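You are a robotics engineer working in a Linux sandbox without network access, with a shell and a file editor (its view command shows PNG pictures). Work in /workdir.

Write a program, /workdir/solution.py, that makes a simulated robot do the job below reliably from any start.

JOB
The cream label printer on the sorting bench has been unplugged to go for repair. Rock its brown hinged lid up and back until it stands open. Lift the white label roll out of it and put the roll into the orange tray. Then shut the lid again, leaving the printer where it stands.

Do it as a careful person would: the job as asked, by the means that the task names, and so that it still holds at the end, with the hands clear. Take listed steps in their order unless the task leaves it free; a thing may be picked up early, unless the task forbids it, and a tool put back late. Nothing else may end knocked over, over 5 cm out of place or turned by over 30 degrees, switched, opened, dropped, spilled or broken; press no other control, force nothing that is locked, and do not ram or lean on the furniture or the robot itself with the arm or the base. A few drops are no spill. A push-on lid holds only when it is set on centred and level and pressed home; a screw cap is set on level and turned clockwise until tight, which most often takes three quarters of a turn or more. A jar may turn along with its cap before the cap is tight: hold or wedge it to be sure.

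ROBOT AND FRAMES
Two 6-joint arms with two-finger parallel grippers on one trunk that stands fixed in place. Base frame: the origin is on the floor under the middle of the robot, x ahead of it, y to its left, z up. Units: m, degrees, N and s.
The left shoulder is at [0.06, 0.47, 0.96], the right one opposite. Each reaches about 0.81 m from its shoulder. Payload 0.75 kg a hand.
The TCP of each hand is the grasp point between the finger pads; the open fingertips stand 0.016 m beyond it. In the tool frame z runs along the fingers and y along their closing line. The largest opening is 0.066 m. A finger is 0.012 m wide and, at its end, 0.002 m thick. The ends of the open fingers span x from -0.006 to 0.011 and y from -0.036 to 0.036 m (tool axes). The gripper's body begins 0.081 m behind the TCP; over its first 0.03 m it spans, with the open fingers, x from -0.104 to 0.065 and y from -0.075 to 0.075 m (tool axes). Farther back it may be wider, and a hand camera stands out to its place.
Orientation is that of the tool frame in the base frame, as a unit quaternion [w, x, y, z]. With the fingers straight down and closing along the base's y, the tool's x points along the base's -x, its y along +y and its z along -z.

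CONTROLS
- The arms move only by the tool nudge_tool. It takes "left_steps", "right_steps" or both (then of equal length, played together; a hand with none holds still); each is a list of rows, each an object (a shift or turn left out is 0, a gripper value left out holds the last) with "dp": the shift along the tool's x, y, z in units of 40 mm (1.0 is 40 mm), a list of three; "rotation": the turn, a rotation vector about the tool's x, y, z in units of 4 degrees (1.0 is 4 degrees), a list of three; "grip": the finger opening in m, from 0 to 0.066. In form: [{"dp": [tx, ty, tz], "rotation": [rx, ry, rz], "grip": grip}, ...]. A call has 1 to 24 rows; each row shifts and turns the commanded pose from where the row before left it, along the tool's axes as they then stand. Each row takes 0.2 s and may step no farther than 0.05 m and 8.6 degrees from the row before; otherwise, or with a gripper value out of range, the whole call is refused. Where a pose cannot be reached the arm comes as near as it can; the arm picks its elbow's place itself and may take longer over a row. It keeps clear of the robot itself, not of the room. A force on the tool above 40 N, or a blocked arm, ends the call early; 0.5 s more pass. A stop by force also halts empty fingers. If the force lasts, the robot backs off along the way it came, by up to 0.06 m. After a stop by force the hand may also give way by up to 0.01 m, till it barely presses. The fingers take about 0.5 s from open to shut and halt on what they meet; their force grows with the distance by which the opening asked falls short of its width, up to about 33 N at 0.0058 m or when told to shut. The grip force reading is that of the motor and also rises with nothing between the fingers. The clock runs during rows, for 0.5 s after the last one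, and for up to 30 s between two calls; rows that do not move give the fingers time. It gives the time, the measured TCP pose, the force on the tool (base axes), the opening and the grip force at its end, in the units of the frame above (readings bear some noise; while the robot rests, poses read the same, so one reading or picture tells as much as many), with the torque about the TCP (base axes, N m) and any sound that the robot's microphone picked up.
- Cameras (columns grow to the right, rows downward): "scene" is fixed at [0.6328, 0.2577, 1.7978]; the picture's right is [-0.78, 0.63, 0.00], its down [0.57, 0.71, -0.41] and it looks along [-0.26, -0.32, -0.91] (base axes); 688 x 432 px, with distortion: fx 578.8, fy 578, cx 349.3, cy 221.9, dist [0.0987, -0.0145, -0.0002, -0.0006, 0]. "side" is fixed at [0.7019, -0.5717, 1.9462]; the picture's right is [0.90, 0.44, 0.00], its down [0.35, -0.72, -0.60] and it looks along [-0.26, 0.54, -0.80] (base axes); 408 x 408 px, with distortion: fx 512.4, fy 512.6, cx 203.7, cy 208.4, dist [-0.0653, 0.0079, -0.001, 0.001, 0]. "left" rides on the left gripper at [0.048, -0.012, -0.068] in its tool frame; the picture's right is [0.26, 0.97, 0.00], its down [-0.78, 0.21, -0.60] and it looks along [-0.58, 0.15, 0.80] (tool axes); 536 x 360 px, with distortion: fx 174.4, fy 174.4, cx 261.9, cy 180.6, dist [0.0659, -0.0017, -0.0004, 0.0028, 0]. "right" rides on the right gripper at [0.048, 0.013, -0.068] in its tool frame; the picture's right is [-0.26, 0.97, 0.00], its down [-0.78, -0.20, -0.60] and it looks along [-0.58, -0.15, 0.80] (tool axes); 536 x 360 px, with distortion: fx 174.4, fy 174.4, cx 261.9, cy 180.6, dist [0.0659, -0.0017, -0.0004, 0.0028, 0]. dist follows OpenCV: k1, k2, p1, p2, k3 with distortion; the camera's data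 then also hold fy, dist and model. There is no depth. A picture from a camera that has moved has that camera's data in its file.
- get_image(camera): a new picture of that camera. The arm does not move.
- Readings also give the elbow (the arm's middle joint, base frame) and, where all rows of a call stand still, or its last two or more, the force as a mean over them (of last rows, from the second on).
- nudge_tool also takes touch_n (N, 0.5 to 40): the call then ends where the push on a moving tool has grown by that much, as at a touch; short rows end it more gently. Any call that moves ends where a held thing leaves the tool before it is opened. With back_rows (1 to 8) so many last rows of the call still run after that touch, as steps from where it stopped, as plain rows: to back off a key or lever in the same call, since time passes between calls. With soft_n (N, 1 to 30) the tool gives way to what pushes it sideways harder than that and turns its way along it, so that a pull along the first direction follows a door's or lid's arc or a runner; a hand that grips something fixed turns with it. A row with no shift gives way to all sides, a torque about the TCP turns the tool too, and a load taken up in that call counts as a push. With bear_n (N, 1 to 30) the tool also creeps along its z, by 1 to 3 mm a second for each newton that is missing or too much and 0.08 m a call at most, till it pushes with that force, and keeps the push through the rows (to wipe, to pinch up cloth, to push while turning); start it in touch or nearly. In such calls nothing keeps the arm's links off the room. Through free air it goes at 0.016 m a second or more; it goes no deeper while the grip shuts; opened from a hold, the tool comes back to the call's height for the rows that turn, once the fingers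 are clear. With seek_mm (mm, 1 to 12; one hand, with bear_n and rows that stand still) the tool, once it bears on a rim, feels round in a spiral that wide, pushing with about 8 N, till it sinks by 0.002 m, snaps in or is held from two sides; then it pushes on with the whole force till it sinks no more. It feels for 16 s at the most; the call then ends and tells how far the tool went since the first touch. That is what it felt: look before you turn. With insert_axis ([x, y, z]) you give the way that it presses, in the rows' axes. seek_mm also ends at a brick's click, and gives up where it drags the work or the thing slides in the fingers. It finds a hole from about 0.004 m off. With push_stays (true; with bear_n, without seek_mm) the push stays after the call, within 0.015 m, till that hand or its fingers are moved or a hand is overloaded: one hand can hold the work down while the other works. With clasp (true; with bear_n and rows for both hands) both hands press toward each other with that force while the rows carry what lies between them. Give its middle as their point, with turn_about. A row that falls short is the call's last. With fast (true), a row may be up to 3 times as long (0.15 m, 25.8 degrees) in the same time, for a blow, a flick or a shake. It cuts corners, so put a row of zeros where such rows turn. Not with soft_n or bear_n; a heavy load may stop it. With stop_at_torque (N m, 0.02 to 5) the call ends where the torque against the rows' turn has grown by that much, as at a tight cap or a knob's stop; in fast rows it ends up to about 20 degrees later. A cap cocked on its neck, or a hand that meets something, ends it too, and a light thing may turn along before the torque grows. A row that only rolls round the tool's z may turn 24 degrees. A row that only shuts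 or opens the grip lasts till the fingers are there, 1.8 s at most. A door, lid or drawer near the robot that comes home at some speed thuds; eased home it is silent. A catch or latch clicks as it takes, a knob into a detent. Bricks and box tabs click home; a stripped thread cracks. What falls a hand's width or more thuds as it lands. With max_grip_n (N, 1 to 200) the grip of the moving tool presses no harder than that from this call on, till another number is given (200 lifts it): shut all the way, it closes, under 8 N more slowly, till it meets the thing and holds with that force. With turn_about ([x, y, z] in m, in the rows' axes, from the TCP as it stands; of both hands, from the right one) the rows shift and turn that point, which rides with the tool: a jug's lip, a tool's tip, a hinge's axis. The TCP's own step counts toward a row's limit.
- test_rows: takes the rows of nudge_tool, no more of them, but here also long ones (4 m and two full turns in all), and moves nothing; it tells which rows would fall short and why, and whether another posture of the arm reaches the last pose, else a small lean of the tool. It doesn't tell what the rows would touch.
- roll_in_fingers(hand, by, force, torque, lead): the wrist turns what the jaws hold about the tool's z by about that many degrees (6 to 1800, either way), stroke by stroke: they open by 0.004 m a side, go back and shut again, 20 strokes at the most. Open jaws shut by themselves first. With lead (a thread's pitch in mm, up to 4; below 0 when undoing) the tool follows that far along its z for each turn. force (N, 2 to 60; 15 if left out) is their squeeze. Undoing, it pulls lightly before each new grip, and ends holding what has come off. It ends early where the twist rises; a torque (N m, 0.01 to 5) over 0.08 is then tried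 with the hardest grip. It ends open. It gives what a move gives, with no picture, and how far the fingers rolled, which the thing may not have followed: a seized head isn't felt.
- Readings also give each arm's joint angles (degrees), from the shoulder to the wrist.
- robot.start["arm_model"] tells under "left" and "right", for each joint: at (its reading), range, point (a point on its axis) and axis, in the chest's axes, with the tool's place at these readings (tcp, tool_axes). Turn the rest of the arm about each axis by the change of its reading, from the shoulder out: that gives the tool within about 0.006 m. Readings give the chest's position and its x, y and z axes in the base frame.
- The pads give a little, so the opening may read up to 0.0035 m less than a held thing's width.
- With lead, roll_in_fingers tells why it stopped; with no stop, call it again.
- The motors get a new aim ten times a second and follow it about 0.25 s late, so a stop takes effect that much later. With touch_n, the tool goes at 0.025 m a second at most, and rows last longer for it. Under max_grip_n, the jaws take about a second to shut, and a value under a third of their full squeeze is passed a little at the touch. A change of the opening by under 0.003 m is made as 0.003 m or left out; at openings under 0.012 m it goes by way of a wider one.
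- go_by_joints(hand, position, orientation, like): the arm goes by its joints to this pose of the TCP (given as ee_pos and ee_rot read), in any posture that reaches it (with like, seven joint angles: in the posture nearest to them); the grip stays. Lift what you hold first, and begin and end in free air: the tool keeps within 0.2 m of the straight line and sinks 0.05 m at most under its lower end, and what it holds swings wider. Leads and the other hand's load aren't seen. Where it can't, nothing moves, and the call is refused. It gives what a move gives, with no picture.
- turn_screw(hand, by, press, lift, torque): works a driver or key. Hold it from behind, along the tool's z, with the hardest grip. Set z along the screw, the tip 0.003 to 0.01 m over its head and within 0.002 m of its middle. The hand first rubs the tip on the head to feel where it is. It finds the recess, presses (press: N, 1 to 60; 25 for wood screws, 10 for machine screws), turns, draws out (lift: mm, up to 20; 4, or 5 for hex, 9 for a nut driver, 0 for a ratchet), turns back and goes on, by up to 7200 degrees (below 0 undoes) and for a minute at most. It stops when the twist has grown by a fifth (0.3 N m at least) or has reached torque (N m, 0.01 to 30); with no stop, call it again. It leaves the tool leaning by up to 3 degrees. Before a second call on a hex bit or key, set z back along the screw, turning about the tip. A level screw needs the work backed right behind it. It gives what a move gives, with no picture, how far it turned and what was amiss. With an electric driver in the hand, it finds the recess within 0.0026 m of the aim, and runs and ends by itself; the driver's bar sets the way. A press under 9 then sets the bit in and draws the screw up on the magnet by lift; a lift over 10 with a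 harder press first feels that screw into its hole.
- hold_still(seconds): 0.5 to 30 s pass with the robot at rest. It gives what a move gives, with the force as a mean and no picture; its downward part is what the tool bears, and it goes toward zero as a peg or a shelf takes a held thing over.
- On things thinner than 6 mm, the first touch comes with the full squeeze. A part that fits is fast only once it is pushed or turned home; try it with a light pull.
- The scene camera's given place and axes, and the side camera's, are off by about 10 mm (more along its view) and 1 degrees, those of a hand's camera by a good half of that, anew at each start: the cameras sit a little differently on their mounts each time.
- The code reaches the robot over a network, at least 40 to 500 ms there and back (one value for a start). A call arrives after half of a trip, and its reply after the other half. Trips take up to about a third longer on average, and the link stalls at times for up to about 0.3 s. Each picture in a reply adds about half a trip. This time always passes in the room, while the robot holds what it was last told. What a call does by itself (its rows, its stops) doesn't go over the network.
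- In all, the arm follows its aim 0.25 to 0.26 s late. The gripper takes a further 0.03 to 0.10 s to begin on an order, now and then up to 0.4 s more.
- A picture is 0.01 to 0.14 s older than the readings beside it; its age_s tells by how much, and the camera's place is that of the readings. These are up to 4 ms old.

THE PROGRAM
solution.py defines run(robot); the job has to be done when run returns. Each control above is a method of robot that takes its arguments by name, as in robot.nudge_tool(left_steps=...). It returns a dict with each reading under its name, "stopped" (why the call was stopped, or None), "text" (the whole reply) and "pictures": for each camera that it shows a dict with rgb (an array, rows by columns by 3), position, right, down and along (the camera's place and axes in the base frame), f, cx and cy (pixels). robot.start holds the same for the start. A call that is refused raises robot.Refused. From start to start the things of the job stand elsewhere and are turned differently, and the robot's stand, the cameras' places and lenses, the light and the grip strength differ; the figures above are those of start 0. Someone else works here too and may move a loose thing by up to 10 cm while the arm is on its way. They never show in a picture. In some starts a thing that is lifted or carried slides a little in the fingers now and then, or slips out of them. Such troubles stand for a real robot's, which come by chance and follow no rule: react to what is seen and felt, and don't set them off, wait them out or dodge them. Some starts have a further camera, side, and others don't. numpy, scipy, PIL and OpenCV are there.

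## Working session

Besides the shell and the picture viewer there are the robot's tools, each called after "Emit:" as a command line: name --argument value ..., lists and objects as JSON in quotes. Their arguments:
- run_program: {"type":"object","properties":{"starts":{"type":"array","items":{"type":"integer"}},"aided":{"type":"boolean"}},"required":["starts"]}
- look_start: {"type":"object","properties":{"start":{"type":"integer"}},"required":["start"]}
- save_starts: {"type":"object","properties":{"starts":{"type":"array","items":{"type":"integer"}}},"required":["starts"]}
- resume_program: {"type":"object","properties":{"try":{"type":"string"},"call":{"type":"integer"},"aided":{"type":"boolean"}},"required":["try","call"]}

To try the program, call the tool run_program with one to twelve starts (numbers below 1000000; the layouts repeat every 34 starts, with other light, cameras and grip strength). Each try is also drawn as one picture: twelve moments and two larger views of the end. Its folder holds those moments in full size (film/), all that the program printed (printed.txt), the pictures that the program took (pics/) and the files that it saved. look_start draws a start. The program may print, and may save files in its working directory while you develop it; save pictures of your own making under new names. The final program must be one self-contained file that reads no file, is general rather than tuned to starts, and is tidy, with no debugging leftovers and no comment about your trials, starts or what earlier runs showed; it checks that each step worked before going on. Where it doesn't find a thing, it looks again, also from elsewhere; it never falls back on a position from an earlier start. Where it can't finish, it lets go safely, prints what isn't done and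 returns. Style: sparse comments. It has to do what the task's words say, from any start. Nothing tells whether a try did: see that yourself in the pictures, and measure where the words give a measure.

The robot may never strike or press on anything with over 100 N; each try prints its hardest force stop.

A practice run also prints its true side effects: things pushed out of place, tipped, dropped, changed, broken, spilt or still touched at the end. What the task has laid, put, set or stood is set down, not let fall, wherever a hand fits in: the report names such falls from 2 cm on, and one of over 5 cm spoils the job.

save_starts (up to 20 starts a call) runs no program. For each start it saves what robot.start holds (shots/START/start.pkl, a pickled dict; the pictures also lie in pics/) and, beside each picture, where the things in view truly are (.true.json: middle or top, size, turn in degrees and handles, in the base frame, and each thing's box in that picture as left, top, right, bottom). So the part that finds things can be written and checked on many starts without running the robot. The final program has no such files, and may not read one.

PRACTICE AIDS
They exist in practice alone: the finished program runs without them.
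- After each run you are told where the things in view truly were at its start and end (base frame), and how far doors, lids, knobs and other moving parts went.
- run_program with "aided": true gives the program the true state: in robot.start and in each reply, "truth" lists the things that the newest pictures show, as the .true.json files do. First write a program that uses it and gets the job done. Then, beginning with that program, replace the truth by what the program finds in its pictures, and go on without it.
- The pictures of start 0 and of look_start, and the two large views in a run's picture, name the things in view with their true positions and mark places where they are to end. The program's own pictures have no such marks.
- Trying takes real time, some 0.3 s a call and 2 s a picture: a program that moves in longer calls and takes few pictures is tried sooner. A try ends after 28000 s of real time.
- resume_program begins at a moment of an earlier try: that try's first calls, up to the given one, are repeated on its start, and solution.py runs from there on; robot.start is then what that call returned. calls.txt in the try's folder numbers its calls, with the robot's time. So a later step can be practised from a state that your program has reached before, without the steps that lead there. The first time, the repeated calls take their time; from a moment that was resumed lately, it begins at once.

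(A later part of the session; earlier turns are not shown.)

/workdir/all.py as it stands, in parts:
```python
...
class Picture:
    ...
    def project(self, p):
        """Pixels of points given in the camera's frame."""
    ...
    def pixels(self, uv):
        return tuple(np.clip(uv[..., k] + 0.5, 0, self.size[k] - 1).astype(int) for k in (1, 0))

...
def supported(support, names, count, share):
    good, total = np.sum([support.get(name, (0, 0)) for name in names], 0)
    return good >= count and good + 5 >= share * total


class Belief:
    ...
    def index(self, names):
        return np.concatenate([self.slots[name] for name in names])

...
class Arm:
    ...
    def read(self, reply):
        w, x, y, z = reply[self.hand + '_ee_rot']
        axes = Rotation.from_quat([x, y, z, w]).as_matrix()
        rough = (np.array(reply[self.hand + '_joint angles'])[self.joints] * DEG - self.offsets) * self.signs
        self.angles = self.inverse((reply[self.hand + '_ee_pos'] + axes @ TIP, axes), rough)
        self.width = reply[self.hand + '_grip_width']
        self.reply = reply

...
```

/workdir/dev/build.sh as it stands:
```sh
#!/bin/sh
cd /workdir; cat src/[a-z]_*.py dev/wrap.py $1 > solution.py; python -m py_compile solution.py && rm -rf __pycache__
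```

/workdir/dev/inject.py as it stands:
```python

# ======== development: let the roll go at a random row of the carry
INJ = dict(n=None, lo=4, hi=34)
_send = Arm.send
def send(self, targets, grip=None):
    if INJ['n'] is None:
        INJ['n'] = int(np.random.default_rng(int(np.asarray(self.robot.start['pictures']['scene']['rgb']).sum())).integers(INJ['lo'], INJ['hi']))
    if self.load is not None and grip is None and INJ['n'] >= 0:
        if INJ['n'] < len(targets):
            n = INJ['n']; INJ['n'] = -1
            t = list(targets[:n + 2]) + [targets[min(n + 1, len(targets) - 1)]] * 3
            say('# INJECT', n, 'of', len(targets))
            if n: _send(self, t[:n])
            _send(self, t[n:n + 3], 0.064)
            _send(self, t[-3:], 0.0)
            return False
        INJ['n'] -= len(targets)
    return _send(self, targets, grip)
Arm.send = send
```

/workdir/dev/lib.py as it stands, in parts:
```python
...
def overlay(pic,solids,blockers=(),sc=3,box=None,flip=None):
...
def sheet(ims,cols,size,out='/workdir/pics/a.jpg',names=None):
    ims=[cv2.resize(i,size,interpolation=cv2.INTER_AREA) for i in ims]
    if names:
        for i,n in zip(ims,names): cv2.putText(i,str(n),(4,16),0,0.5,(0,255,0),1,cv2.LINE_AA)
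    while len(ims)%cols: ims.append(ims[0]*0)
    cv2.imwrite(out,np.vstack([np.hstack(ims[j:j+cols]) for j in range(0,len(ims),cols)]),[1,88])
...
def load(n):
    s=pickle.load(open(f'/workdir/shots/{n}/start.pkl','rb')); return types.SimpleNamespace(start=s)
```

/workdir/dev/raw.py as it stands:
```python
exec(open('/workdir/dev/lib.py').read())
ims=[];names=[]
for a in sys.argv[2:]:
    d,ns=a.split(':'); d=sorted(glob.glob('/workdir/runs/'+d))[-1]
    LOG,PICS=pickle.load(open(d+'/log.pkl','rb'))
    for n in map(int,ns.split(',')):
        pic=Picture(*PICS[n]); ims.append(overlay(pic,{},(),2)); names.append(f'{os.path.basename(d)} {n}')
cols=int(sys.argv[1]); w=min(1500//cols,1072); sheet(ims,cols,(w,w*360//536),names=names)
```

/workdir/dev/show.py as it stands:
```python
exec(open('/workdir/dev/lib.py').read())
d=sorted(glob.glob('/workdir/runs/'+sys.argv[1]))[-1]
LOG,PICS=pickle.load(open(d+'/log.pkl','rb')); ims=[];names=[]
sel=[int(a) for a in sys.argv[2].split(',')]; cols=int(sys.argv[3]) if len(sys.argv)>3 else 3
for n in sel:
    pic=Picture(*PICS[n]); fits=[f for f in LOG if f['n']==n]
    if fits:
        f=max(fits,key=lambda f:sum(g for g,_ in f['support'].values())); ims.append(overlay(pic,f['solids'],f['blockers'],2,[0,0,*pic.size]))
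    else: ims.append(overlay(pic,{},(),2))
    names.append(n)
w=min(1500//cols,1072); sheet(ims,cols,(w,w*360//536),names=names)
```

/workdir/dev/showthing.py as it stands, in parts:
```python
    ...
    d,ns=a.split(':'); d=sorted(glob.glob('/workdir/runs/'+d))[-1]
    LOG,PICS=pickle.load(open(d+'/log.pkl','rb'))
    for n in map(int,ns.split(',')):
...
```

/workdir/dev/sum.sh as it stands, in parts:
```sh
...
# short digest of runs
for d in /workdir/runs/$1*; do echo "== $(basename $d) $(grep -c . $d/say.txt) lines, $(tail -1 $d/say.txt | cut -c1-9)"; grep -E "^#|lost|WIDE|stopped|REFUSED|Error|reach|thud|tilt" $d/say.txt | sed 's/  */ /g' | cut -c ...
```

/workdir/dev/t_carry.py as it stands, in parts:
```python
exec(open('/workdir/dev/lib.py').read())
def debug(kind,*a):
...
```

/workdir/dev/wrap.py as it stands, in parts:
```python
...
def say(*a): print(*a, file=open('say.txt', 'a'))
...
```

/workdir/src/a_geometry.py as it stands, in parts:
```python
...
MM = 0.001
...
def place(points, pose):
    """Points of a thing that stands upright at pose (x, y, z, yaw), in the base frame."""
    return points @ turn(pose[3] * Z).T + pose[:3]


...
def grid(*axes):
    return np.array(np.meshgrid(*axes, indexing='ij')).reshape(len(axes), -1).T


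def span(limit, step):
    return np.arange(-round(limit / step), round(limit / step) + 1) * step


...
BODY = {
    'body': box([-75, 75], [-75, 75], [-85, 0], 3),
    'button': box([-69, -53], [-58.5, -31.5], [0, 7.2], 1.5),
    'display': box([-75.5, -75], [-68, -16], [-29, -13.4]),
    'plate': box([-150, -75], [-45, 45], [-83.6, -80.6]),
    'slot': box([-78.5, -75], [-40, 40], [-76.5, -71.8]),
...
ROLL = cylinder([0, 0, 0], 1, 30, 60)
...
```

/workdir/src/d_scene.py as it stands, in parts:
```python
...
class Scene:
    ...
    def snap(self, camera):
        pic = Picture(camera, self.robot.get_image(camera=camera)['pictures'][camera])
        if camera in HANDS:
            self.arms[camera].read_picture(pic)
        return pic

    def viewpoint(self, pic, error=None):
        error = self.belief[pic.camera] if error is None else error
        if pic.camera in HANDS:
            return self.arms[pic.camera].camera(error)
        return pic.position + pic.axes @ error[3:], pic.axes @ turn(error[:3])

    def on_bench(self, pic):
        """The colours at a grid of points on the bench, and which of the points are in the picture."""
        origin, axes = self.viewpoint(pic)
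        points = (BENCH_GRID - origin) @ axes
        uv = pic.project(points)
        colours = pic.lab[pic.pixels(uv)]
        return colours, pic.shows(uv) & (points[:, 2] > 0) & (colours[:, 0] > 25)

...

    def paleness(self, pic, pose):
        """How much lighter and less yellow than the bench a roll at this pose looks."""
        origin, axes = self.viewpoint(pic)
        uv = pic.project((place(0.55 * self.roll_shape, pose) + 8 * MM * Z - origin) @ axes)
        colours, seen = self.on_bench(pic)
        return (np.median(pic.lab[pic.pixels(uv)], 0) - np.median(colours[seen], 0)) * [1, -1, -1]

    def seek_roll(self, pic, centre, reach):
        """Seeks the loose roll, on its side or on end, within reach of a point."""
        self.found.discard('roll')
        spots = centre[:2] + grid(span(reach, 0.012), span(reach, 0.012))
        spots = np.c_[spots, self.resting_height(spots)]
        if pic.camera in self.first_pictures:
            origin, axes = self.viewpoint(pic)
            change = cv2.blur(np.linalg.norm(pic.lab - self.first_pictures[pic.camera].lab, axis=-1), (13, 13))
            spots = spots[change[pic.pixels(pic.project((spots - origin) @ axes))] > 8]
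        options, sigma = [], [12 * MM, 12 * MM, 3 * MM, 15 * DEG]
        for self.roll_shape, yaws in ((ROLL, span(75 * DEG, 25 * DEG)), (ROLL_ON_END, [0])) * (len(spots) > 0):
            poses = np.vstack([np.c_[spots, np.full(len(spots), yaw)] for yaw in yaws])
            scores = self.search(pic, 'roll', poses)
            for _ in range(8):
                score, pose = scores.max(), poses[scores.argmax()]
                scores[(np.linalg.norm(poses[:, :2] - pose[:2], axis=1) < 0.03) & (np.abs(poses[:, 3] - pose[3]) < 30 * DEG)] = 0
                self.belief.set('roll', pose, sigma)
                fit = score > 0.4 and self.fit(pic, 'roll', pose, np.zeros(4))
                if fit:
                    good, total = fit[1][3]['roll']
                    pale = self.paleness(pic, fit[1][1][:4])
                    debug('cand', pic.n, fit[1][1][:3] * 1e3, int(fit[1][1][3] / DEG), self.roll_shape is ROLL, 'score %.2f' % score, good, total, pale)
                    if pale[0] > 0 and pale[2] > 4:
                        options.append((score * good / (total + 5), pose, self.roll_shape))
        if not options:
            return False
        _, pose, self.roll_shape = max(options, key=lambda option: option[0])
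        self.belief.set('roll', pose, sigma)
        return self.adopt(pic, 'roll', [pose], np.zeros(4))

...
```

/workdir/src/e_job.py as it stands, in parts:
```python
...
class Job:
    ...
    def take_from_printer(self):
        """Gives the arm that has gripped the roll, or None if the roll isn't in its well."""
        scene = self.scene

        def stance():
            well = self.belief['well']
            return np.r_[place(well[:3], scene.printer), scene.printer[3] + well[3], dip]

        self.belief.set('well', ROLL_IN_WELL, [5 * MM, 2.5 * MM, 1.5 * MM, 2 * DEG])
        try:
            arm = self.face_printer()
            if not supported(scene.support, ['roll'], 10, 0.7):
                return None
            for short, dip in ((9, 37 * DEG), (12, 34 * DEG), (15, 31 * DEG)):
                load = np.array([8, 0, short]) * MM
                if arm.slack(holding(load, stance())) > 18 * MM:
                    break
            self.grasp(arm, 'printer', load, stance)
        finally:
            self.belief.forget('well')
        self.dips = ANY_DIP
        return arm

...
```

```bash
cd /workdir && cat > dev/t3.py <<'E'
exec(open('/workdir/dev/lib.py').read())
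import re
ims=[];names=[]
for d in sorted(glob.glob('/workdir/runs/01[3-6]_*')):
    LOG,PICS=pickle.load(open(d+'/log.pkl','rb')); out=[]
    for l in open(d+'/say.txt'):
        m=re.match(r'\s+loca (\d+) (left|right) printer .*lid (9\d\.\d) .*s\d+ \[ *(-1[345]\d)',l)
        if not m: continue
        n=int(m[1]); pic=Picture(*PICS[n]); fits=[f for f in LOG if f['n']==n and f['thing']=='printer']
        f=max(fits,key=lambda f:sum(g for g,_ in f['support'].values()))
        A=BODY['body'];B=f['solids']['body']; R=Rotation.align_vectors(B-B.mean(0),A-A.mean(0))[0].as_matrix(); t=B.mean(0)-R@A.mean(0)
        def col(P): return np.median(pic.lab[pic.pixels(pic.project(P@R.T+t))],0)
        mid=col(0.5*ROLL+[0.024,0,-0.002]); low=col(grid([0.0],span(0.02,0.005),[0.006,0.010,0.014]))
        top=col(np.vstack([grid([-0.03,-0.02],span(0.03,0.01),[0]),grid([0,0.02,0.04],[-0.05,0.05],[0])]))
        out.append('%d %s mid %.2f low %.2f'%(n,f['support'].get('roll','-'),mid[0]/top[0],low[0]/top[0]))
        if len(ims)<16 and len(out)<3 and d[-1] in '1378': ims.append(overlay(pic,{'b':B},(),3)); names.append(out[-1])
    print(os.path.basename(d),' | '.join(out[:3]))
sheet(ims,6,(250,250),names=names)
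E
python dev/t3.py
```

```text
013_start1 14 (24, 25) mid 1.01 low 0.98
013_start10 14 (24, 25) mid 1.11 low 1.09
013_start11 14 (21, 26) mid 0.96 low 0.94
013_start3 14 (24, 27) mid 1.01 low 1.00
013_start4 14 (23, 25) mid 1.04 low 1.03
013_start6 14 (24, 26) mid 1.09 low 1.09
013_start8 14 (25, 25) mid 1.05 low 1.04
013_start9 14 (23, 25) mid 0.99 low 0.98
014_start37 14 (23, 25) mid 0.99 low 0.97 | 25 - mid 0.69 low 0.50
014_start38 14 (24, 24) mid 1.05 low 1.03 | 25 - mid 0.61 low 0.46
015_start1021 14 (24, 26) mid 1.01 low 1.00
015_start1026 14 (23, 25) mid 1.01 low 1.00 | 25 - mid 0.64 low 0.50
015_start1028 14 (25, 27) mid 0.99 low 0.98 | 26 - mid 0.65 low 0.47
015_start1029 14 (23, 25) mid 1.08 low 1.07 | 25 - mid 0.53 low 0.41
015_start1030 14 (23, 25) mid 0.99 low 0.98 | 25 - mid 0.74 low 0.60
015_start1031 14 (22, 24) mid 0.99 low 0.97
015_start1033 14 (23, 25) mid 0.99 low 0.97 | 26 - mid 0.65 low 0.49
015_start1034 14 (25, 26) mid 1.08 low 1.07 | 25 - mid 0.63 low 0.49
016_start1021 14 (23, 25) mid 1.01 low 1.00 | 24 - mid 0.61 low 0.45
016_start1031 14 (22, 24) mid 0.99 low 0.97 | 25 - mid 0.59 low 0.46
016_start7 14 (23, 24) mid 0.96 low 0.95 | 29 (15, 26) mid 0.62 low 0.49 | 34 (15, 25) mid 0.62 low 0.47
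```

View /workdir/pics/a.jpg

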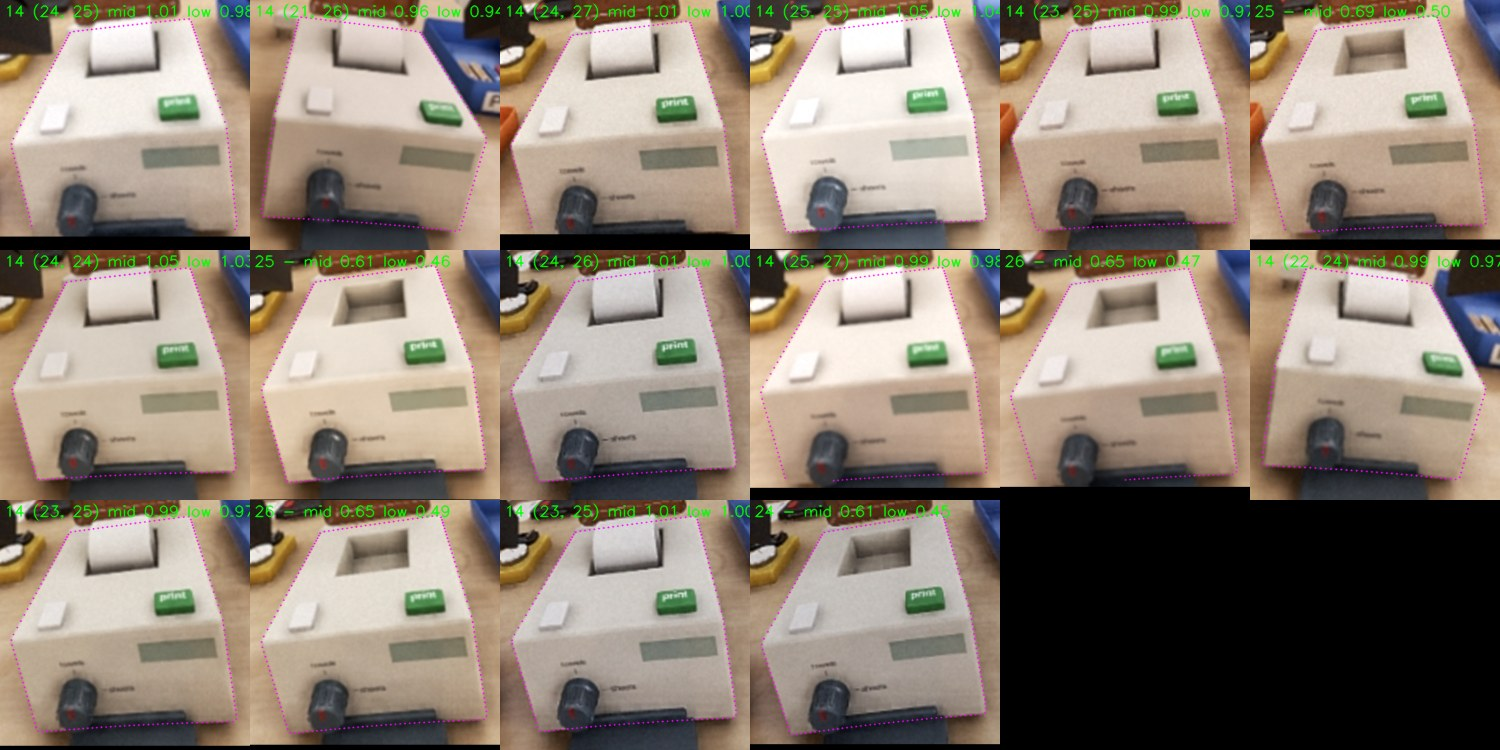

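```bash
cd /workdir && python - <<'E'
p='src/d_scene.py'; s=open(p).read()
a=s.index("    def paleness("); b=s.index("    def seek_roll(")
s=s[:a]+'''    def colour_at(self, pic, points):
        origin, axes = self.viewpoint(pic)
        return np.median(pic.lab[pic.pixels(pic.project((points - origin) @ axes))], 0)

    def well_is_full(self, pic):
        """Seen from the front, the roll is as light as the printer's top, and the empty well is darker."""
        front, top = (self.colour_at(pic, place(grid(x, span(0.02, 0.005), z), self.printer))[0]
                      for x, z in (([0], [0.006, 0.01, 0.014]), ([-0.05, -0.04, -0.03], [0])))
        return front > 0.8 * top and supported(self.support, ['roll'], 12, 0.8)

    def paleness(self, pic, pose):
        """How much lighter and less yellow than the bench a roll at this pose looks."""
        colours, seen = self.on_bench(pic)
        return (self.colour_at(pic, place(0.55 * self.roll_shape, pose) + 8 * MM * Z) - np.median(colours[seen], 0)) * [1, -1, -1]

'''+s[b:]
open(p,'w').write(s)
p='src/e_job.py'; s=open(p).read()
s=s.replace('''            if not supported(scene.support, ['roll'], 10, 0.7):
                return None
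''','''            if not scene.well_is_full(scene.snap(arm.hand)):
                return None
''')
open(p,'w').write(s)
E
sh dev/build.sh dev/inject.py
```

```text
(no output)
```

Emit:
run_program --starts '[103,107,110,118,123,128]' --aided true

```text
start 103: the program ran to its end; ended at 146 s after 103 calls; force stops 0; side effects: none; picture: runs/017_start103/film.png
truly, at the start (base frame, m): printer lid middle [0.562, -0.08, 0.981], turned to -0.0 degrees (shut 0.0, open 95.0); lost property tray middle [0.477, 0.14, 0.875], turned 131.0 degrees; print button middle [0.484, -0.125, 0.954], slid to -0.0 (shut 0.0, open 0.004); printer switch middle [0.483, -0.035, 0.954], turned to -0.0 degrees (shut 0.0, open 18.0); label dial middle [0.462, -0.047, 0.901], turned to 0.0 degrees (shut 0.0, open 180.0); label printer middle [0.508, -0.08, 0.905], turned -90.0 degrees
truly, at the end (base frame, m): printer lid middle [0.562, -0.08, 0.981], turned to -0.0 degrees (shut 0.0, open 95.0); label roll middle [0.468, 0.128, 0.894], turned -132.0 degrees; lost property tray middle [0.477, 0.14, 0.875], turned 131.0 degrees
truly, parts that move: printer lid turns from 0 (shut) to 95 (open) degrees: -0 at the start, -0 to 94.6 on the way, -0 at the end; print button slides from 0 (shut) to 4 (open) mm: -0 at the start, -0 to -0 on the way, -0 at the end; printer switch turns from 0 (shut) to 18 (open) degrees: -0 at the start, -0 to -0 on the way, -0 at the end; label dial turns from 0 (shut) to 180 (open) degrees: 0 at the start, 0 to 0 on the way, 0 at the end; peg jaw turns from 0 (shut) to 14 (open) degrees: -0 at the start, -0 to -0 on the way, -0 at the end; peg jaw turns from 0 (shut) to 14 (open) degrees: -0 at the start, -0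 to -0 on the way, -0 at the end; peg jaw turns from 0 (shut) to 14 (open) degrees: -0 at the start, -0 to -0 on the way, -0 at the end; peg jaw turns from 0 (shut) to 14 (open) degrees: -0 at the start, -0 to -0 on the way, -0 at the end

start 107: the program ran to its end; ended at 152 s after 104 calls; force stops 0; side effects: none; picture: runs/017_start107/film.png
truly, at the start (base frame, m): printer lid middle [0.562, 0.02, 0.981], turned to -0.0 degrees (shut 0.0, open 95.0); lost property tray middle [0.458, 0.31, 0.875], turned 35.0 degrees; printer switch middle [0.483, 0.065, 0.954], turned to -0.0 degrees (shut 0.0, open 18.0); print button middle [0.484, -0.025, 0.954], slid to -0.0 (shut 0.0, open 0.004); label dial middle [0.462, 0.053, 0.901], turned to 0.0 degrees (shut 0.0, open 180.0); label printer middle [0.508, 0.02, 0.905], turned -90.0 degrees
truly, at the end (base frame, m): printer lid middle [0.562, 0.02, 0.981], turned to -0.0 degrees (shut 0.0, open 95.0); label roll middle [0.461, 0.308, 0.894], turned -33.0 degrees; lost property tray middle [0.458, 0.31, 0.875], turned 35.0 degrees
truly, parts that move: printer lid turns from 0 (shut) to 95 (open) degrees: -0 at the start, -0 to 95 on the way, -0 at the end; printer switch turns from 0 (shut) to 18 (open) degrees: -0 at the start, -0 to -0 on the way, -0 at the end; print button slides from 0 (shut) to 4 (open) mm: -0 at the start, -0 to -0 on the way, -0 at the end; label dial turns from 0 (shut) to 180 (open) degrees: 0 at the start, 0 to 0 on the way, 0 at the end; tester button slides from 0 (shut) to 4 (open) mm: -0 at the start, -0 to -0 on the way, -0 at the end; peg jaw turns from 0 (shut) to 14 (open) degrees: -0 at the start, -0 to -0 on the way, -0 at the end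; peg jaw turns from 0 (shut) to 14 (open) degrees: -0 at the start, -0 to -0 on the way, -0 at the end; peg jaw turns from 0 (shut) to 14 (open) degrees: -0 at the start, -0 to -0 on the way, -0 at the end

start 110: the program ran to its end; ended at 157 s after 109 calls; force stops 0; side effects: none; picture: runs/017_start110/film.png
truly, at the start (base frame, m): printer lid middle [0.612, -0.13, 0.981], turned to -0.0 degrees (shut 0.0, open 95.0); lost property tray middle [0.516, 0.178, 0.875], turned 86.0 degrees; print button middle [0.534, -0.175, 0.954], slid to -0.0 (shut 0.0, open 0.004); printer switch middle [0.533, -0.085, 0.954], turned to -0.0 degrees (shut 0.0, open 18.0); label dial middle [0.512, -0.097, 0.901], turned to 0.0 degrees (shut 0.0, open 180.0); label printer middle [0.558, -0.13, 0.905], turned -90.0 degrees
truly, at the end (base frame, m): printer lid middle [0.612, -0.13, 0.981], turned to -0.0 degrees (shut 0.0, open 95.0); label roll middle [0.513, 0.178, 0.893], turned -6.0 degrees; lost property tray middle [0.516, 0.178, 0.875], turned 86.0 degrees; print button middle [0.534, -0.175, 0.954], slid to -0.0 (shut 0.0, open 0.004)
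truly, parts that move: printer lid turns from 0 (shut) to 95 (open) degrees: -0 at the start, -0 to 95 on the way, -0 at the end; print button slides from 0 (shut) to 4 (open) mm: -0 at the start, -0 to -0 on the way, -0 at the end; printer switch turns from 0 (shut) to 18 (open) degrees: -0 at the start, -0 to -0 on the way, -0 at the end; label dial turns from 0 (shut) to 180 (open) degrees: 0 at the start, 0 to 0 on the way, 0 at the end; peg jaw turns from 0 (shut) to 14 (open) degrees: -0 at the start, -0 to -0 on the way, -0 at the end; peg jaw turns from 0 (shut) to 14 (open) degrees: -0 at the start, -0 to -0 on the way, -0 at the end; peg jaw turns from 0 (shut) to 14 (open) degrees: -0 at the start, -0 to -0 on the way, -0 at the end; peg jaw turns from 0 (shut) to 14 (open) degrees: -0 at the start, -0 to -0 on the way, -0 at the end

start 118: the program ran to its end; ended at 150 s after 84 calls; force stops 0; side effects: none; picture: runs/017_start118/film.png
truly, at the start (base frame, m): printer lid middle [0.562, -0.18, 0.981], turned to -0.0 degrees (shut 0.0, open 95.0); lost property tray middle [0.535, 0.086, 0.875], turned -143.0 degrees; print button middle [0.484, -0.225, 0.954], slid to -0.0 (shut 0.0, open 0.004); printer switch middle [0.483, -0.135, 0.954], turned to -0.0 degrees (shut 0.0, open 18.0); label dial middle [0.462, -0.147, 0.901], turned to 0.0 degrees (shut 0.0, open 180.0); label printer middle [0.508, -0.18, 0.905], turned -90.0 degrees
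truly, at the end (base frame, m): printer lid middle [0.562, -0.18, 0.981], turned to -0.0 degrees (shut 0.0, open 95.0); label roll middle [0.531, 0.082, 0.894], turned -59.0 degrees; lost property tray middle [0.535, 0.086, 0.875], turned -143.0 degrees; print button middle [0.484, -0.225, 0.954], slid to -0.0 (shut 0.0, open 0.004)
truly, parts that move: printer lid turns from 0 (shut) to 95 (open) degrees: -0 at the start, -0 to 95 on the way, -0 at the end; print button slides from 0 (shut) to 4 (open) mm: -0 at the start, -0 to -0 on the way, -0 at the end; printer switch turns from 0 (shut) to 18 (open) degrees: -0 at the start, -0 to -0 on the way, -0 at the end; label dial turns from 0 (shut) to 180 (open) degrees: 0 at the start, 0 to 0 on the way, 0 at the end; peg jaw turns from 0 (shut) to 14 (open) degrees: -0 at the start, -0 to -0 on the way, -0 at the end; peg jaw turns from 0 (shut) to 14 (open) degrees: -0 at the start, -0 to -0 on the way, -0 at the end; peg jaw turns from 0 (shut) to 14 (open) degrees: -0 at the start, -0 to -0 on the way, -0 at the end; peg jaw turns from 0 (shut) to 14 (open) degrees: -0 at the start, -0 to -0 on the way, -0 at the end

start 123: the program ran to its end; ended at 175 s after 134 calls; force stops 0; side effects: none; picture: runs/017_start123/film.png
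truly, at the start (base frame, m): printer lid middle [0.612, -0.13, 0.981], turned to -0.0 degrees (shut 0.0, open 95.0); lost property tray middle [0.478, 0.08, 0.875], turned 50.0 degrees; print button middle [0.534, -0.175, 0.954], slid to -0.0 (shut 0.0, open 0.004); printer switch middle [0.533, -0.085, 0.954], turned to -0.0 degrees (shut 0.0, open 18.0); label dial middle [0.512, -0.097, 0.901], turned to 0.0 degrees (shut 0.0, open 180.0); label printer middle [0.558, -0.13, 0.905], turned -90.0 degrees
truly, at the end (base frame, m): printer lid middle [0.612, -0.13, 0.981], turned to -0.0 degrees (shut 0.0, open 95.0); label roll middle [0.481, 0.077, 0.894], turned -45.0 degrees; lost property tray middle [0.478, 0.081, 0.875], turned 50.0 degrees; print button middle [0.534, -0.175, 0.954], slid to -0.0 (shut 0.0, open 0.004)
truly, parts that move: printer lid turns from 0 (shut) to 95 (open) degrees: -0 at the start, -0 to 94.9 on the way, -0 at the end; print button slides from 0 (shut) to 4 (open) mm: -0 at the start, -0 to -0 on the way, -0 at the end; printer switch turns from 0 (shut) to 18 (open) degrees: -0 at the start, -0 to -0 on the way, -0 at the end; label dial turns from 0 (shut) to 180 (open) degrees: 0 at the start, 0 to 0 on the way, 0 at the end; peg jaw turns from 0 (shut) to 14 (open) degrees: -0 at the start, -0 to -0 on the way, -0 at the end; peg jaw turns from 0 (shut) to 14 (open) degrees: -0 at the start, -0 to -0 on the way, -0 at the end; peg jaw turns from 0 (shut) to 14 (open) degrees: -0 at the start, -0 to -0 on the way, -0 at the end; peg jaw turns from 0 (shut) to 14 (open) degrees: -0 at the start, -0 to -0 on the way, -0 at the end

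start 128: the program ran to its end; ended at 207 s after 148 calls; force stops 0; side effects: none; picture: runs/017_start128/film.png
truly, at the start (base frame, m): printer lid middle [0.562, 0.02, 0.981], turned to -0.0 degrees (shut 0.0, open 95.0); lost property tray middle [0.508, 0.275, 0.875], turned 93.0 degrees; printer switch middle [0.483, 0.065, 0.954], turned to -0.0 degrees (shut 0.0, open 18.0); print button middle [0.484, -0.025, 0.954], slid to -0.0 (shut 0.0, open 0.004); label dial middle [0.462, 0.053, 0.901], turned to 0.0 degrees (shut 0.0, open 180.0); label printer middle [0.508, 0.02, 0.905], turned -90.0 degrees
truly, at the end (base frame, m): printer lid middle [0.563, 0.021, 0.981], turned to -0.0 degrees (shut 0.0, open 95.0); label roll middle [0.52, 0.276, 0.894], turned -83.0 degrees; lost property tray middle [0.508, 0.275, 0.875], turned 93.0 degrees
truly, parts that move: printer lid turns from 0 (shut) to 95 (open) degrees: -0 at the start, -0 to 95 on the way, -0 at the end; printer switch turns from 0 (shut) to 18 (open) degrees: -0 at the start, -0 to -0 on the way, -0 at the end; print button slides from 0 (shut) to 4 (open) mm: -0 at the start, -0 to -0 on the way, -0 at the end; label dial turns from 0 (shut) to 180 (open) degrees: 0 at the start, 0 to 0 on the way, 0 at the end; peg jaw turns from 0 (shut) to 14 (open) degrees: -0 at the start, -0 to -0 on the way, -0 at the end; peg jaw turns from 0 (shut) to 14 (open) degrees: -0 at the start, -0 to -0 on the way, -0 at the end; tester button slides from 0 (shut) to 4 (open) mm: -0 at the start, -0 to -0 on the way, -0 at the end; peg jaw turns from 0 (shut) to 14 (open) degrees: -0 at the start, -0 to -0 on the way, -0 at the end
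```

```bash
cd /workdir && sed -i 's/grep -E "^#|lost/grep -v "^# carry" $d\/say.txt | grep -E "^#|lost/; s/tilt" $d\/say.txt | sed/tilt" | sed/' dev/sum.sh; cat dev/sum.sh; sh dev/sum.sh 017 170 30; for d in runs/017*; do grep -A14 INJECT $d/say.txt | grep -m1 " roll \[" | sed 's/.*T:/T:/'; done
```

```text
#!/bin/sh
# short digest of runs
for d in /workdir/runs/$1*; do echo "== $(basename $d) $(grep -c . $d/say.txt) lines, $(tail -1 $d/say.txt | cut -c1-9)"; grep -v "^# carry" $d/say.txt | grep -E "^#|lost|WIDE|stopped|REFUSED|Error|reach|thud|tilt" | sed 's/  */ /g' | cut -c1-${2:-190} | head -${3:-14}; done
== 017_start103 116 lines, cpu 26.16
 loca 3 side tray WIDE [477.3 138.8 860. -49.5] t54/71 s0 
# tray [477.1 137.2 894. ] [40.5 25. ]
# INJECT 4 of 27
# setback the roll is not in the fingers
# cand 24 [550.8 41.7 889.9] 0 False score 0.69 25 25 [14.3 2.4 15.8]
# pick left -60 60 False
 lost 30 scene tray [478.2 137.5 860. -49.5] t12/12 s0 T:94.6 [545. -80. 951.] tray [477. 140.] roll [552. 45. 890.]
 loca 31 side tray WIDE [468.6 131. 860. -49.4] t30/35 s0 T:94.6 [545. -80. 951.] tray [477. 140.] roll [552. 45. 890.]
# tray [468.6 131. 894. ] [20.3 60. ]
# cand 33 [467.2 130.5 894.5] 1 False score 0.77 51 56 [15.3 2.4 18.4]
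 loca 34 left tray WIDE [477.8 141.2 859.1 -46.9] t81/123 s0 [-12.9 -45. 145.2] T:94.6 [545. -80. 951.] tray [477. 140.] roll [468. 128. 894.]
== 017_start107 118 lines, cpu 29.05
# tray [455.9 294.2 894. ] [23. 50.]
# INJECT 10 of 30
# setback the roll is not in the fingers
# cand 24 [520.9 58.9 980.7] 90 True score 0.55 23 38 [16.6 2.8 15.6]
# cand 24 [527.7 132.7 890. ] 0 False score 0.68 22 22 [18. 2.4 18.4]
# pick left -90 50 False
 lost 30 scene tray [470.3 303.7 860. 34.8] t22/25 s0 T:94.6 [545. 20. 951.] tray [458. 310.] roll [519. 137. 890.]
# tray [470.3 303.7 894. ] [-52. 50.]
# cand 34 [471.4 302.7 894.5] -1 False score 0.62 63 63 [17. 3. 15.6]
 lost 40 left printer [555.1 14.3 950.2 -0.1] lid 72.9 b65/80 l70/185 t21/53 s6 [84.2 46.8 96.3] T:64.1 [545. 20. 951.] tray [458. 310.] roll [461. 308. 894.]
== 017_start110 125 lines, cpu 25.39
# tray [510.4 151.4 893.9] [39.6 25. ]
# INJECT 12 of 30
41 nudge r 3 t61.7 [ 544.3 14.6 1007.9] F [3. 4.6 4.8] w64.3 g0 heard: thud 
# setback the roll is not in the fingers
# cand 24 [578.1 -17.2 890. ] -73 True score 0.67 29 37 [14.3 4. 18. ]
# cand 24 [575. -15.6 890. ] 14 True score 0.65 36 38 [16. 4.1 18.5]
# pick left -90 40 False
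 lost 31 side tray [521. 177.7 859.9 -94.9] t16/23 s0 T:94.5 [ 595. -130. 951.] tray [516. 178.] roll [575. -19. 889.]
# tray [521. 177.7 893.9] [-2.4 40. ]
# cand 34 [521.6 179.8 895. ] -95 True score 0.64 61 81 [17. 3.4 16.5]
# cand 34 [521.6 179.1 895. ] 84 True score 0.54 60 81 [17.2 3.4 16.4]
# cand 34 [512.8 179. 894. ] -95 True score 0.40 62 82 [-2.2 0.1 13. ]
== 017_start118 96 lines, cpu 23.75
# tray [518.8 75.1 893.8] [34.6 32. ]
# INJECT 4 of 25
# setback the arm was stopped while it carried the roll
# tray [518.8 75.1 893.8] [34.6 32. ]
# cand 25 [534.1 82. 893.5] 30 True score 0.61 48 61 [ 9.3 3. 16.5]
# cand 25 [533.4 85.8 893.7] 35 True score 0.56 46 60 [ 9.5 2.8 16.5]
== 017_start123 156 lines, cpu 30.13
 loca 3 side tray WIDE [483.8 80.7 860. 49.7] t73/91 s0 
# tray [470.2 64.7 893.9] [37.5 40. ]
# INJECT 5 of 25
# setback the roll is not in the fingers
# cand 24 [640.8 26.8 889.9] 0 False score 0.80 23 23 [23.9 3.1 17.9]
# pick left -30 40 False
 lost 28 left roll [638.9 32.8 890. -1.6] r44/71 s3 [-19.6 12. 17. ] T:93.2 [ 595. -130. 951.] tray [478. 80.] roll [637. 28. 890.]
# setback lost sight of the roll
# cand 31 [ 554.3 -147. 980.1] 0 True score 0.83 27 38 [19.8 3.8 15.1]
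# cand 31 [639.6 28.6 889.8] 0 False score 0.76 23 23 [23.7 3.2 17.7]
# pick left -30 40 False
 lost 35 left roll [638.1 31.2 889.9 -0. ] r44/75 s2 [-20. 11.7 19.2] T:93.2 [ 595. -130. 951.] tray [478. 80.] roll [637. 28. 890.]
# setback lost sight of the roll
# cand 38 [ 634.3 -157.1 980. ] 89 True score 0.55 25 40 [15.9 3.1 14.1]
# cand 38 [639.1 28.9 889.8] 0 False score 0.80 23 23 [23.6 3.1 17.9]
# cand 38 [ 553.6 -121.9 980. ] 0 False score 0.51 14 25 [20.3 3.6 15. ]
# pick left -30 40 False
 loca 44 scene tray WIDE [481.2 84.7 859.9 50.2] t31/31 s0 T:93.2 [ 595. -130. 951.] tray [478. 80.] roll [637. 29. 890.]
 loca 45 side tray WIDE [478.5 79.3 859.9 50.4] t36/43 s0 T:93.2 [ 595. -130. 951.] tray [478. 80.] roll [637. 29. 890.]
# tray [478.5 79.3 893.9] [-28. 40.]
# cand 48 [480.1 76.8 894.1] -7 False score 0.61 57 61 [15.7 1.9 12.7]
== 017_start128 194 lines, cpu 37.82
# tray [514.5 280.8 893.8] [ 7.4 32. ]
# INJECT 2 of 25
# setback the roll is not in the fingers
# cand 24 [585.3 111.8 889.8] -7 True score 0.87 17 22 [22.5 4.6 20.4]
# cand 24 [586.7 118.5 889.7] 77 True score 0.83 15 23 [20.2 4.5 19.9]
# cand 24 [509.2 58.9 980.6] -1 True score 0.76 29 38 [17. 4.8 16.5]
# cand 24 [510.8 63.5 980.6] -90 True score 0.76 23 38 [15.7 4.6 16.5]
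# pick left -90 40 False
 lost 25 left roll [585.3 111.8 889.8 -7.6] r5/40 s6 [ 0.6 89.2 75.3] T:94.4 [546. 20. 951.] tray [508. 275.] roll [578. 84. 980.]
# setback lost sight of the roll
# cand 28 [585.4 111.5 889.8] -7 True score 0.90 17 22 [22.3 4.9 20.3]
# cand 28 [586.2 116.6 889.8] 77 True score 0.84 16 23 [19.8 4.6 19.8]
# pick left -90 40 False
 lost 29 left roll [585.4 111.5 889.8 -7.6] r3/35 s0 [ 0.6 88.8 75.7] T:94.4 [546. 20. 951.] tray [508. 275.] roll [578. 84. 980.]
# setback lost sight of the roll
# cand 32 [585.4 111.3 889.7] -7 True score 0.88 17 22 [22.3 4.7 20.4]
# cand 32 [586.3 116.5 889.8] 77 True score 0.82 16 23 [19.8 4.5 19.8]
# cand 32 [509.1 58.4 980.4] -1 True score 0.71 29 38 [17.2 4.7 16.4]
# pick left -90 40 False
 lost 33 left roll [585.4 111.3 889.7 -7.7] r7/35 s1 [ 0.4 88.3 75.7] T:94.4 [546. 20. 951.] tray [508. 275.] roll [578. 84. 980.]
# setback lost sight of the roll
# cand 36 [585.5 111.1 889.7] -7 True score 0.90 17 22 [22.6 4.7 20.3]
# cand 36 [586.4 116.4 889.8] 77 True score 0.84 16 23 [20.2 4.5 19.8]
# cand 36 [510.7 62.9 980.4] 88 True score 0.66 25 38 [15.8 4.6 16.3]
# pick left -90 40 False
 lost 37 left roll [585.5 111.1 889.7 -7.7] r8/34 s1 [ 0.5 88.6 75.3] T:94.4 [546. 20. 951.] tray [508. 275.] roll [578. 84. 980.]
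# setback lost sight of the roll
# cand 40 [585.5 111. 889.7] -7 True score 0.88 17 22 [22.4 4.5 20.4]
# cand 40 [586.4 116.3 889.8] 77 True score 0.85 16 23 [20.1 4.5 20.1]
# cand 40 [509.1 58. 980.3] -1 True score 0.79 29 38 [17.4 4.7 16.3]
T:94.6 [545. -80. 951.] tray [477. 140.] roll [553.  47. 890.]
T:94.6 [545.  20. 951.] tray [458. 310.] roll [517. 137. 890.]
T:94.4 [ 595. -130.  951.] tray [516. 178.] roll [574. -17. 890.]
T:95.0 [ 545. -180.  951.] tray [535.  86.] roll [ 561. -118.  981.]
T:93.2 [ 595. -130.  951.] tray [478.  80.] roll [637.  28. 890.]
T:94.4 [546.  20. 951.] tray [508. 275.] roll [578.  84. 980.]
```

```bash
cd /workdir && tail -n +100 runs/017_start128/say.txt | grep -E "^#|roll  " | cut -c1-150 | sed -n 1,24p; python dev/show.py 017_start123 25,27,28,31 2; cp pics/a.jpg pics/b.jpg;  python dev/raw.py 3 017_start128:21,24,25 017_start110:24,25,28
```

```text
  lost 37 left roll  [585.5 111.1 889.7  -7.7]   r8/34 s1 [ 0.5 88.6 75.3]  T:94.4 [546.  20. 951.] tray [508. 275.] roll [578.  84. 980.]
# setback lost sight of the roll
# cand 40 [585.5 111.  889.7] -7 True score 0.88 17 22 [22.4  4.5 20.4]
# cand 40 [586.4 116.3 889.8] 77 True score 0.85 16 23 [20.1  4.5 20.1]
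# cand 40 [509.1  58.  980.3] -1 True score 0.79 29 38 [17.4  4.7 16.3]
  loca 40 scene roll  [585.5 111.  889.7  -7.8]   r29/38 s0   T:94.4 [546.  20. 951.] tray [508. 275.] roll [578.  84. 980.]
# pick left -90 40 False
  lost 41 left roll  [585.5 111.  889.7  -7.8]   r3/35 s0 [ 0.4 88.8 75.7]  T:94.4 [546.  20. 951.] tray [508. 275.] roll [578.  84. 980.]
# setback lost sight of the roll
# cand 44 [585.6 110.9 889.7] -7 True score 0.90 17 22 [22.6  4.8 20.2]
# cand 44 [586.9 117.5 889.6] 77 True score 0.85 17 23 [20.2  4.6 19.7]
# cand 44 [509.1  57.9 980.3] -1 True score 0.79 29 38 [17.3  4.9 16.2]
  loca 44 scene roll  [585.6 110.9 889.7  -7.7]   r29/38 s0   T:94.4 [546.  20. 951.] tray [508. 275.] roll [578.  84. 980.]
# setback the roll lies where no hand can take it
# cand 47 [582.9  87.5 980.3] -10 True score 0.87 38 38 [22.2  4.7 20.3]
# cand 47 [585.9 111.7 889.5] -7 True score 0.81 17 22 [22.4  4.6 20.4]
# cand 47 [509.1  57.8 980.2] -1 True score 0.69 29 38 [17.5  4.7 16.4]
# cand 47 [510.8  62.5 980.3] 88 True score 0.68 26 38 [16.   4.8 16.2]
  loca 47 scene roll  [582.9  87.5 980.3 -10.7]   r38/38 s1   T:94.4 [546.  20. 951.] tray [508. 275.] roll [578.  84. 980.]
# pick left 0 50 True
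  loca 48 left roll  [582.   87.2 980.2 -11.5]   r73/75 s0 [-80.3   1.1 103.3]  T:94.4 [546.  20. 951.] tray [508. 275.] roll [578.  84. 980.]
  loca 49 left roll  [581.7  87.6 980.2 -11.8]   r84/85 s0 [-58.   -0.6  76.6]  T:94.4 [546.  20. 951.] tray [508. 275.] roll [578.  84. 980.]
  loca 50 left roll  [582.   87.5 980.1 -11.9]   r96/97 s0 [-40.8   0.5  47.8]  T:94.4 [546.  20. 951.] tray [508. 275.] roll [578.  84. 980.]
  loca 51 left roll  [582.4  87.2 980.1 -11.9]   r81/81 s0 [-27.6   0.9  32.6]  T:94.4 [546.  20. 951.] tray [508. 275.] roll [578.  84. 980.]
```

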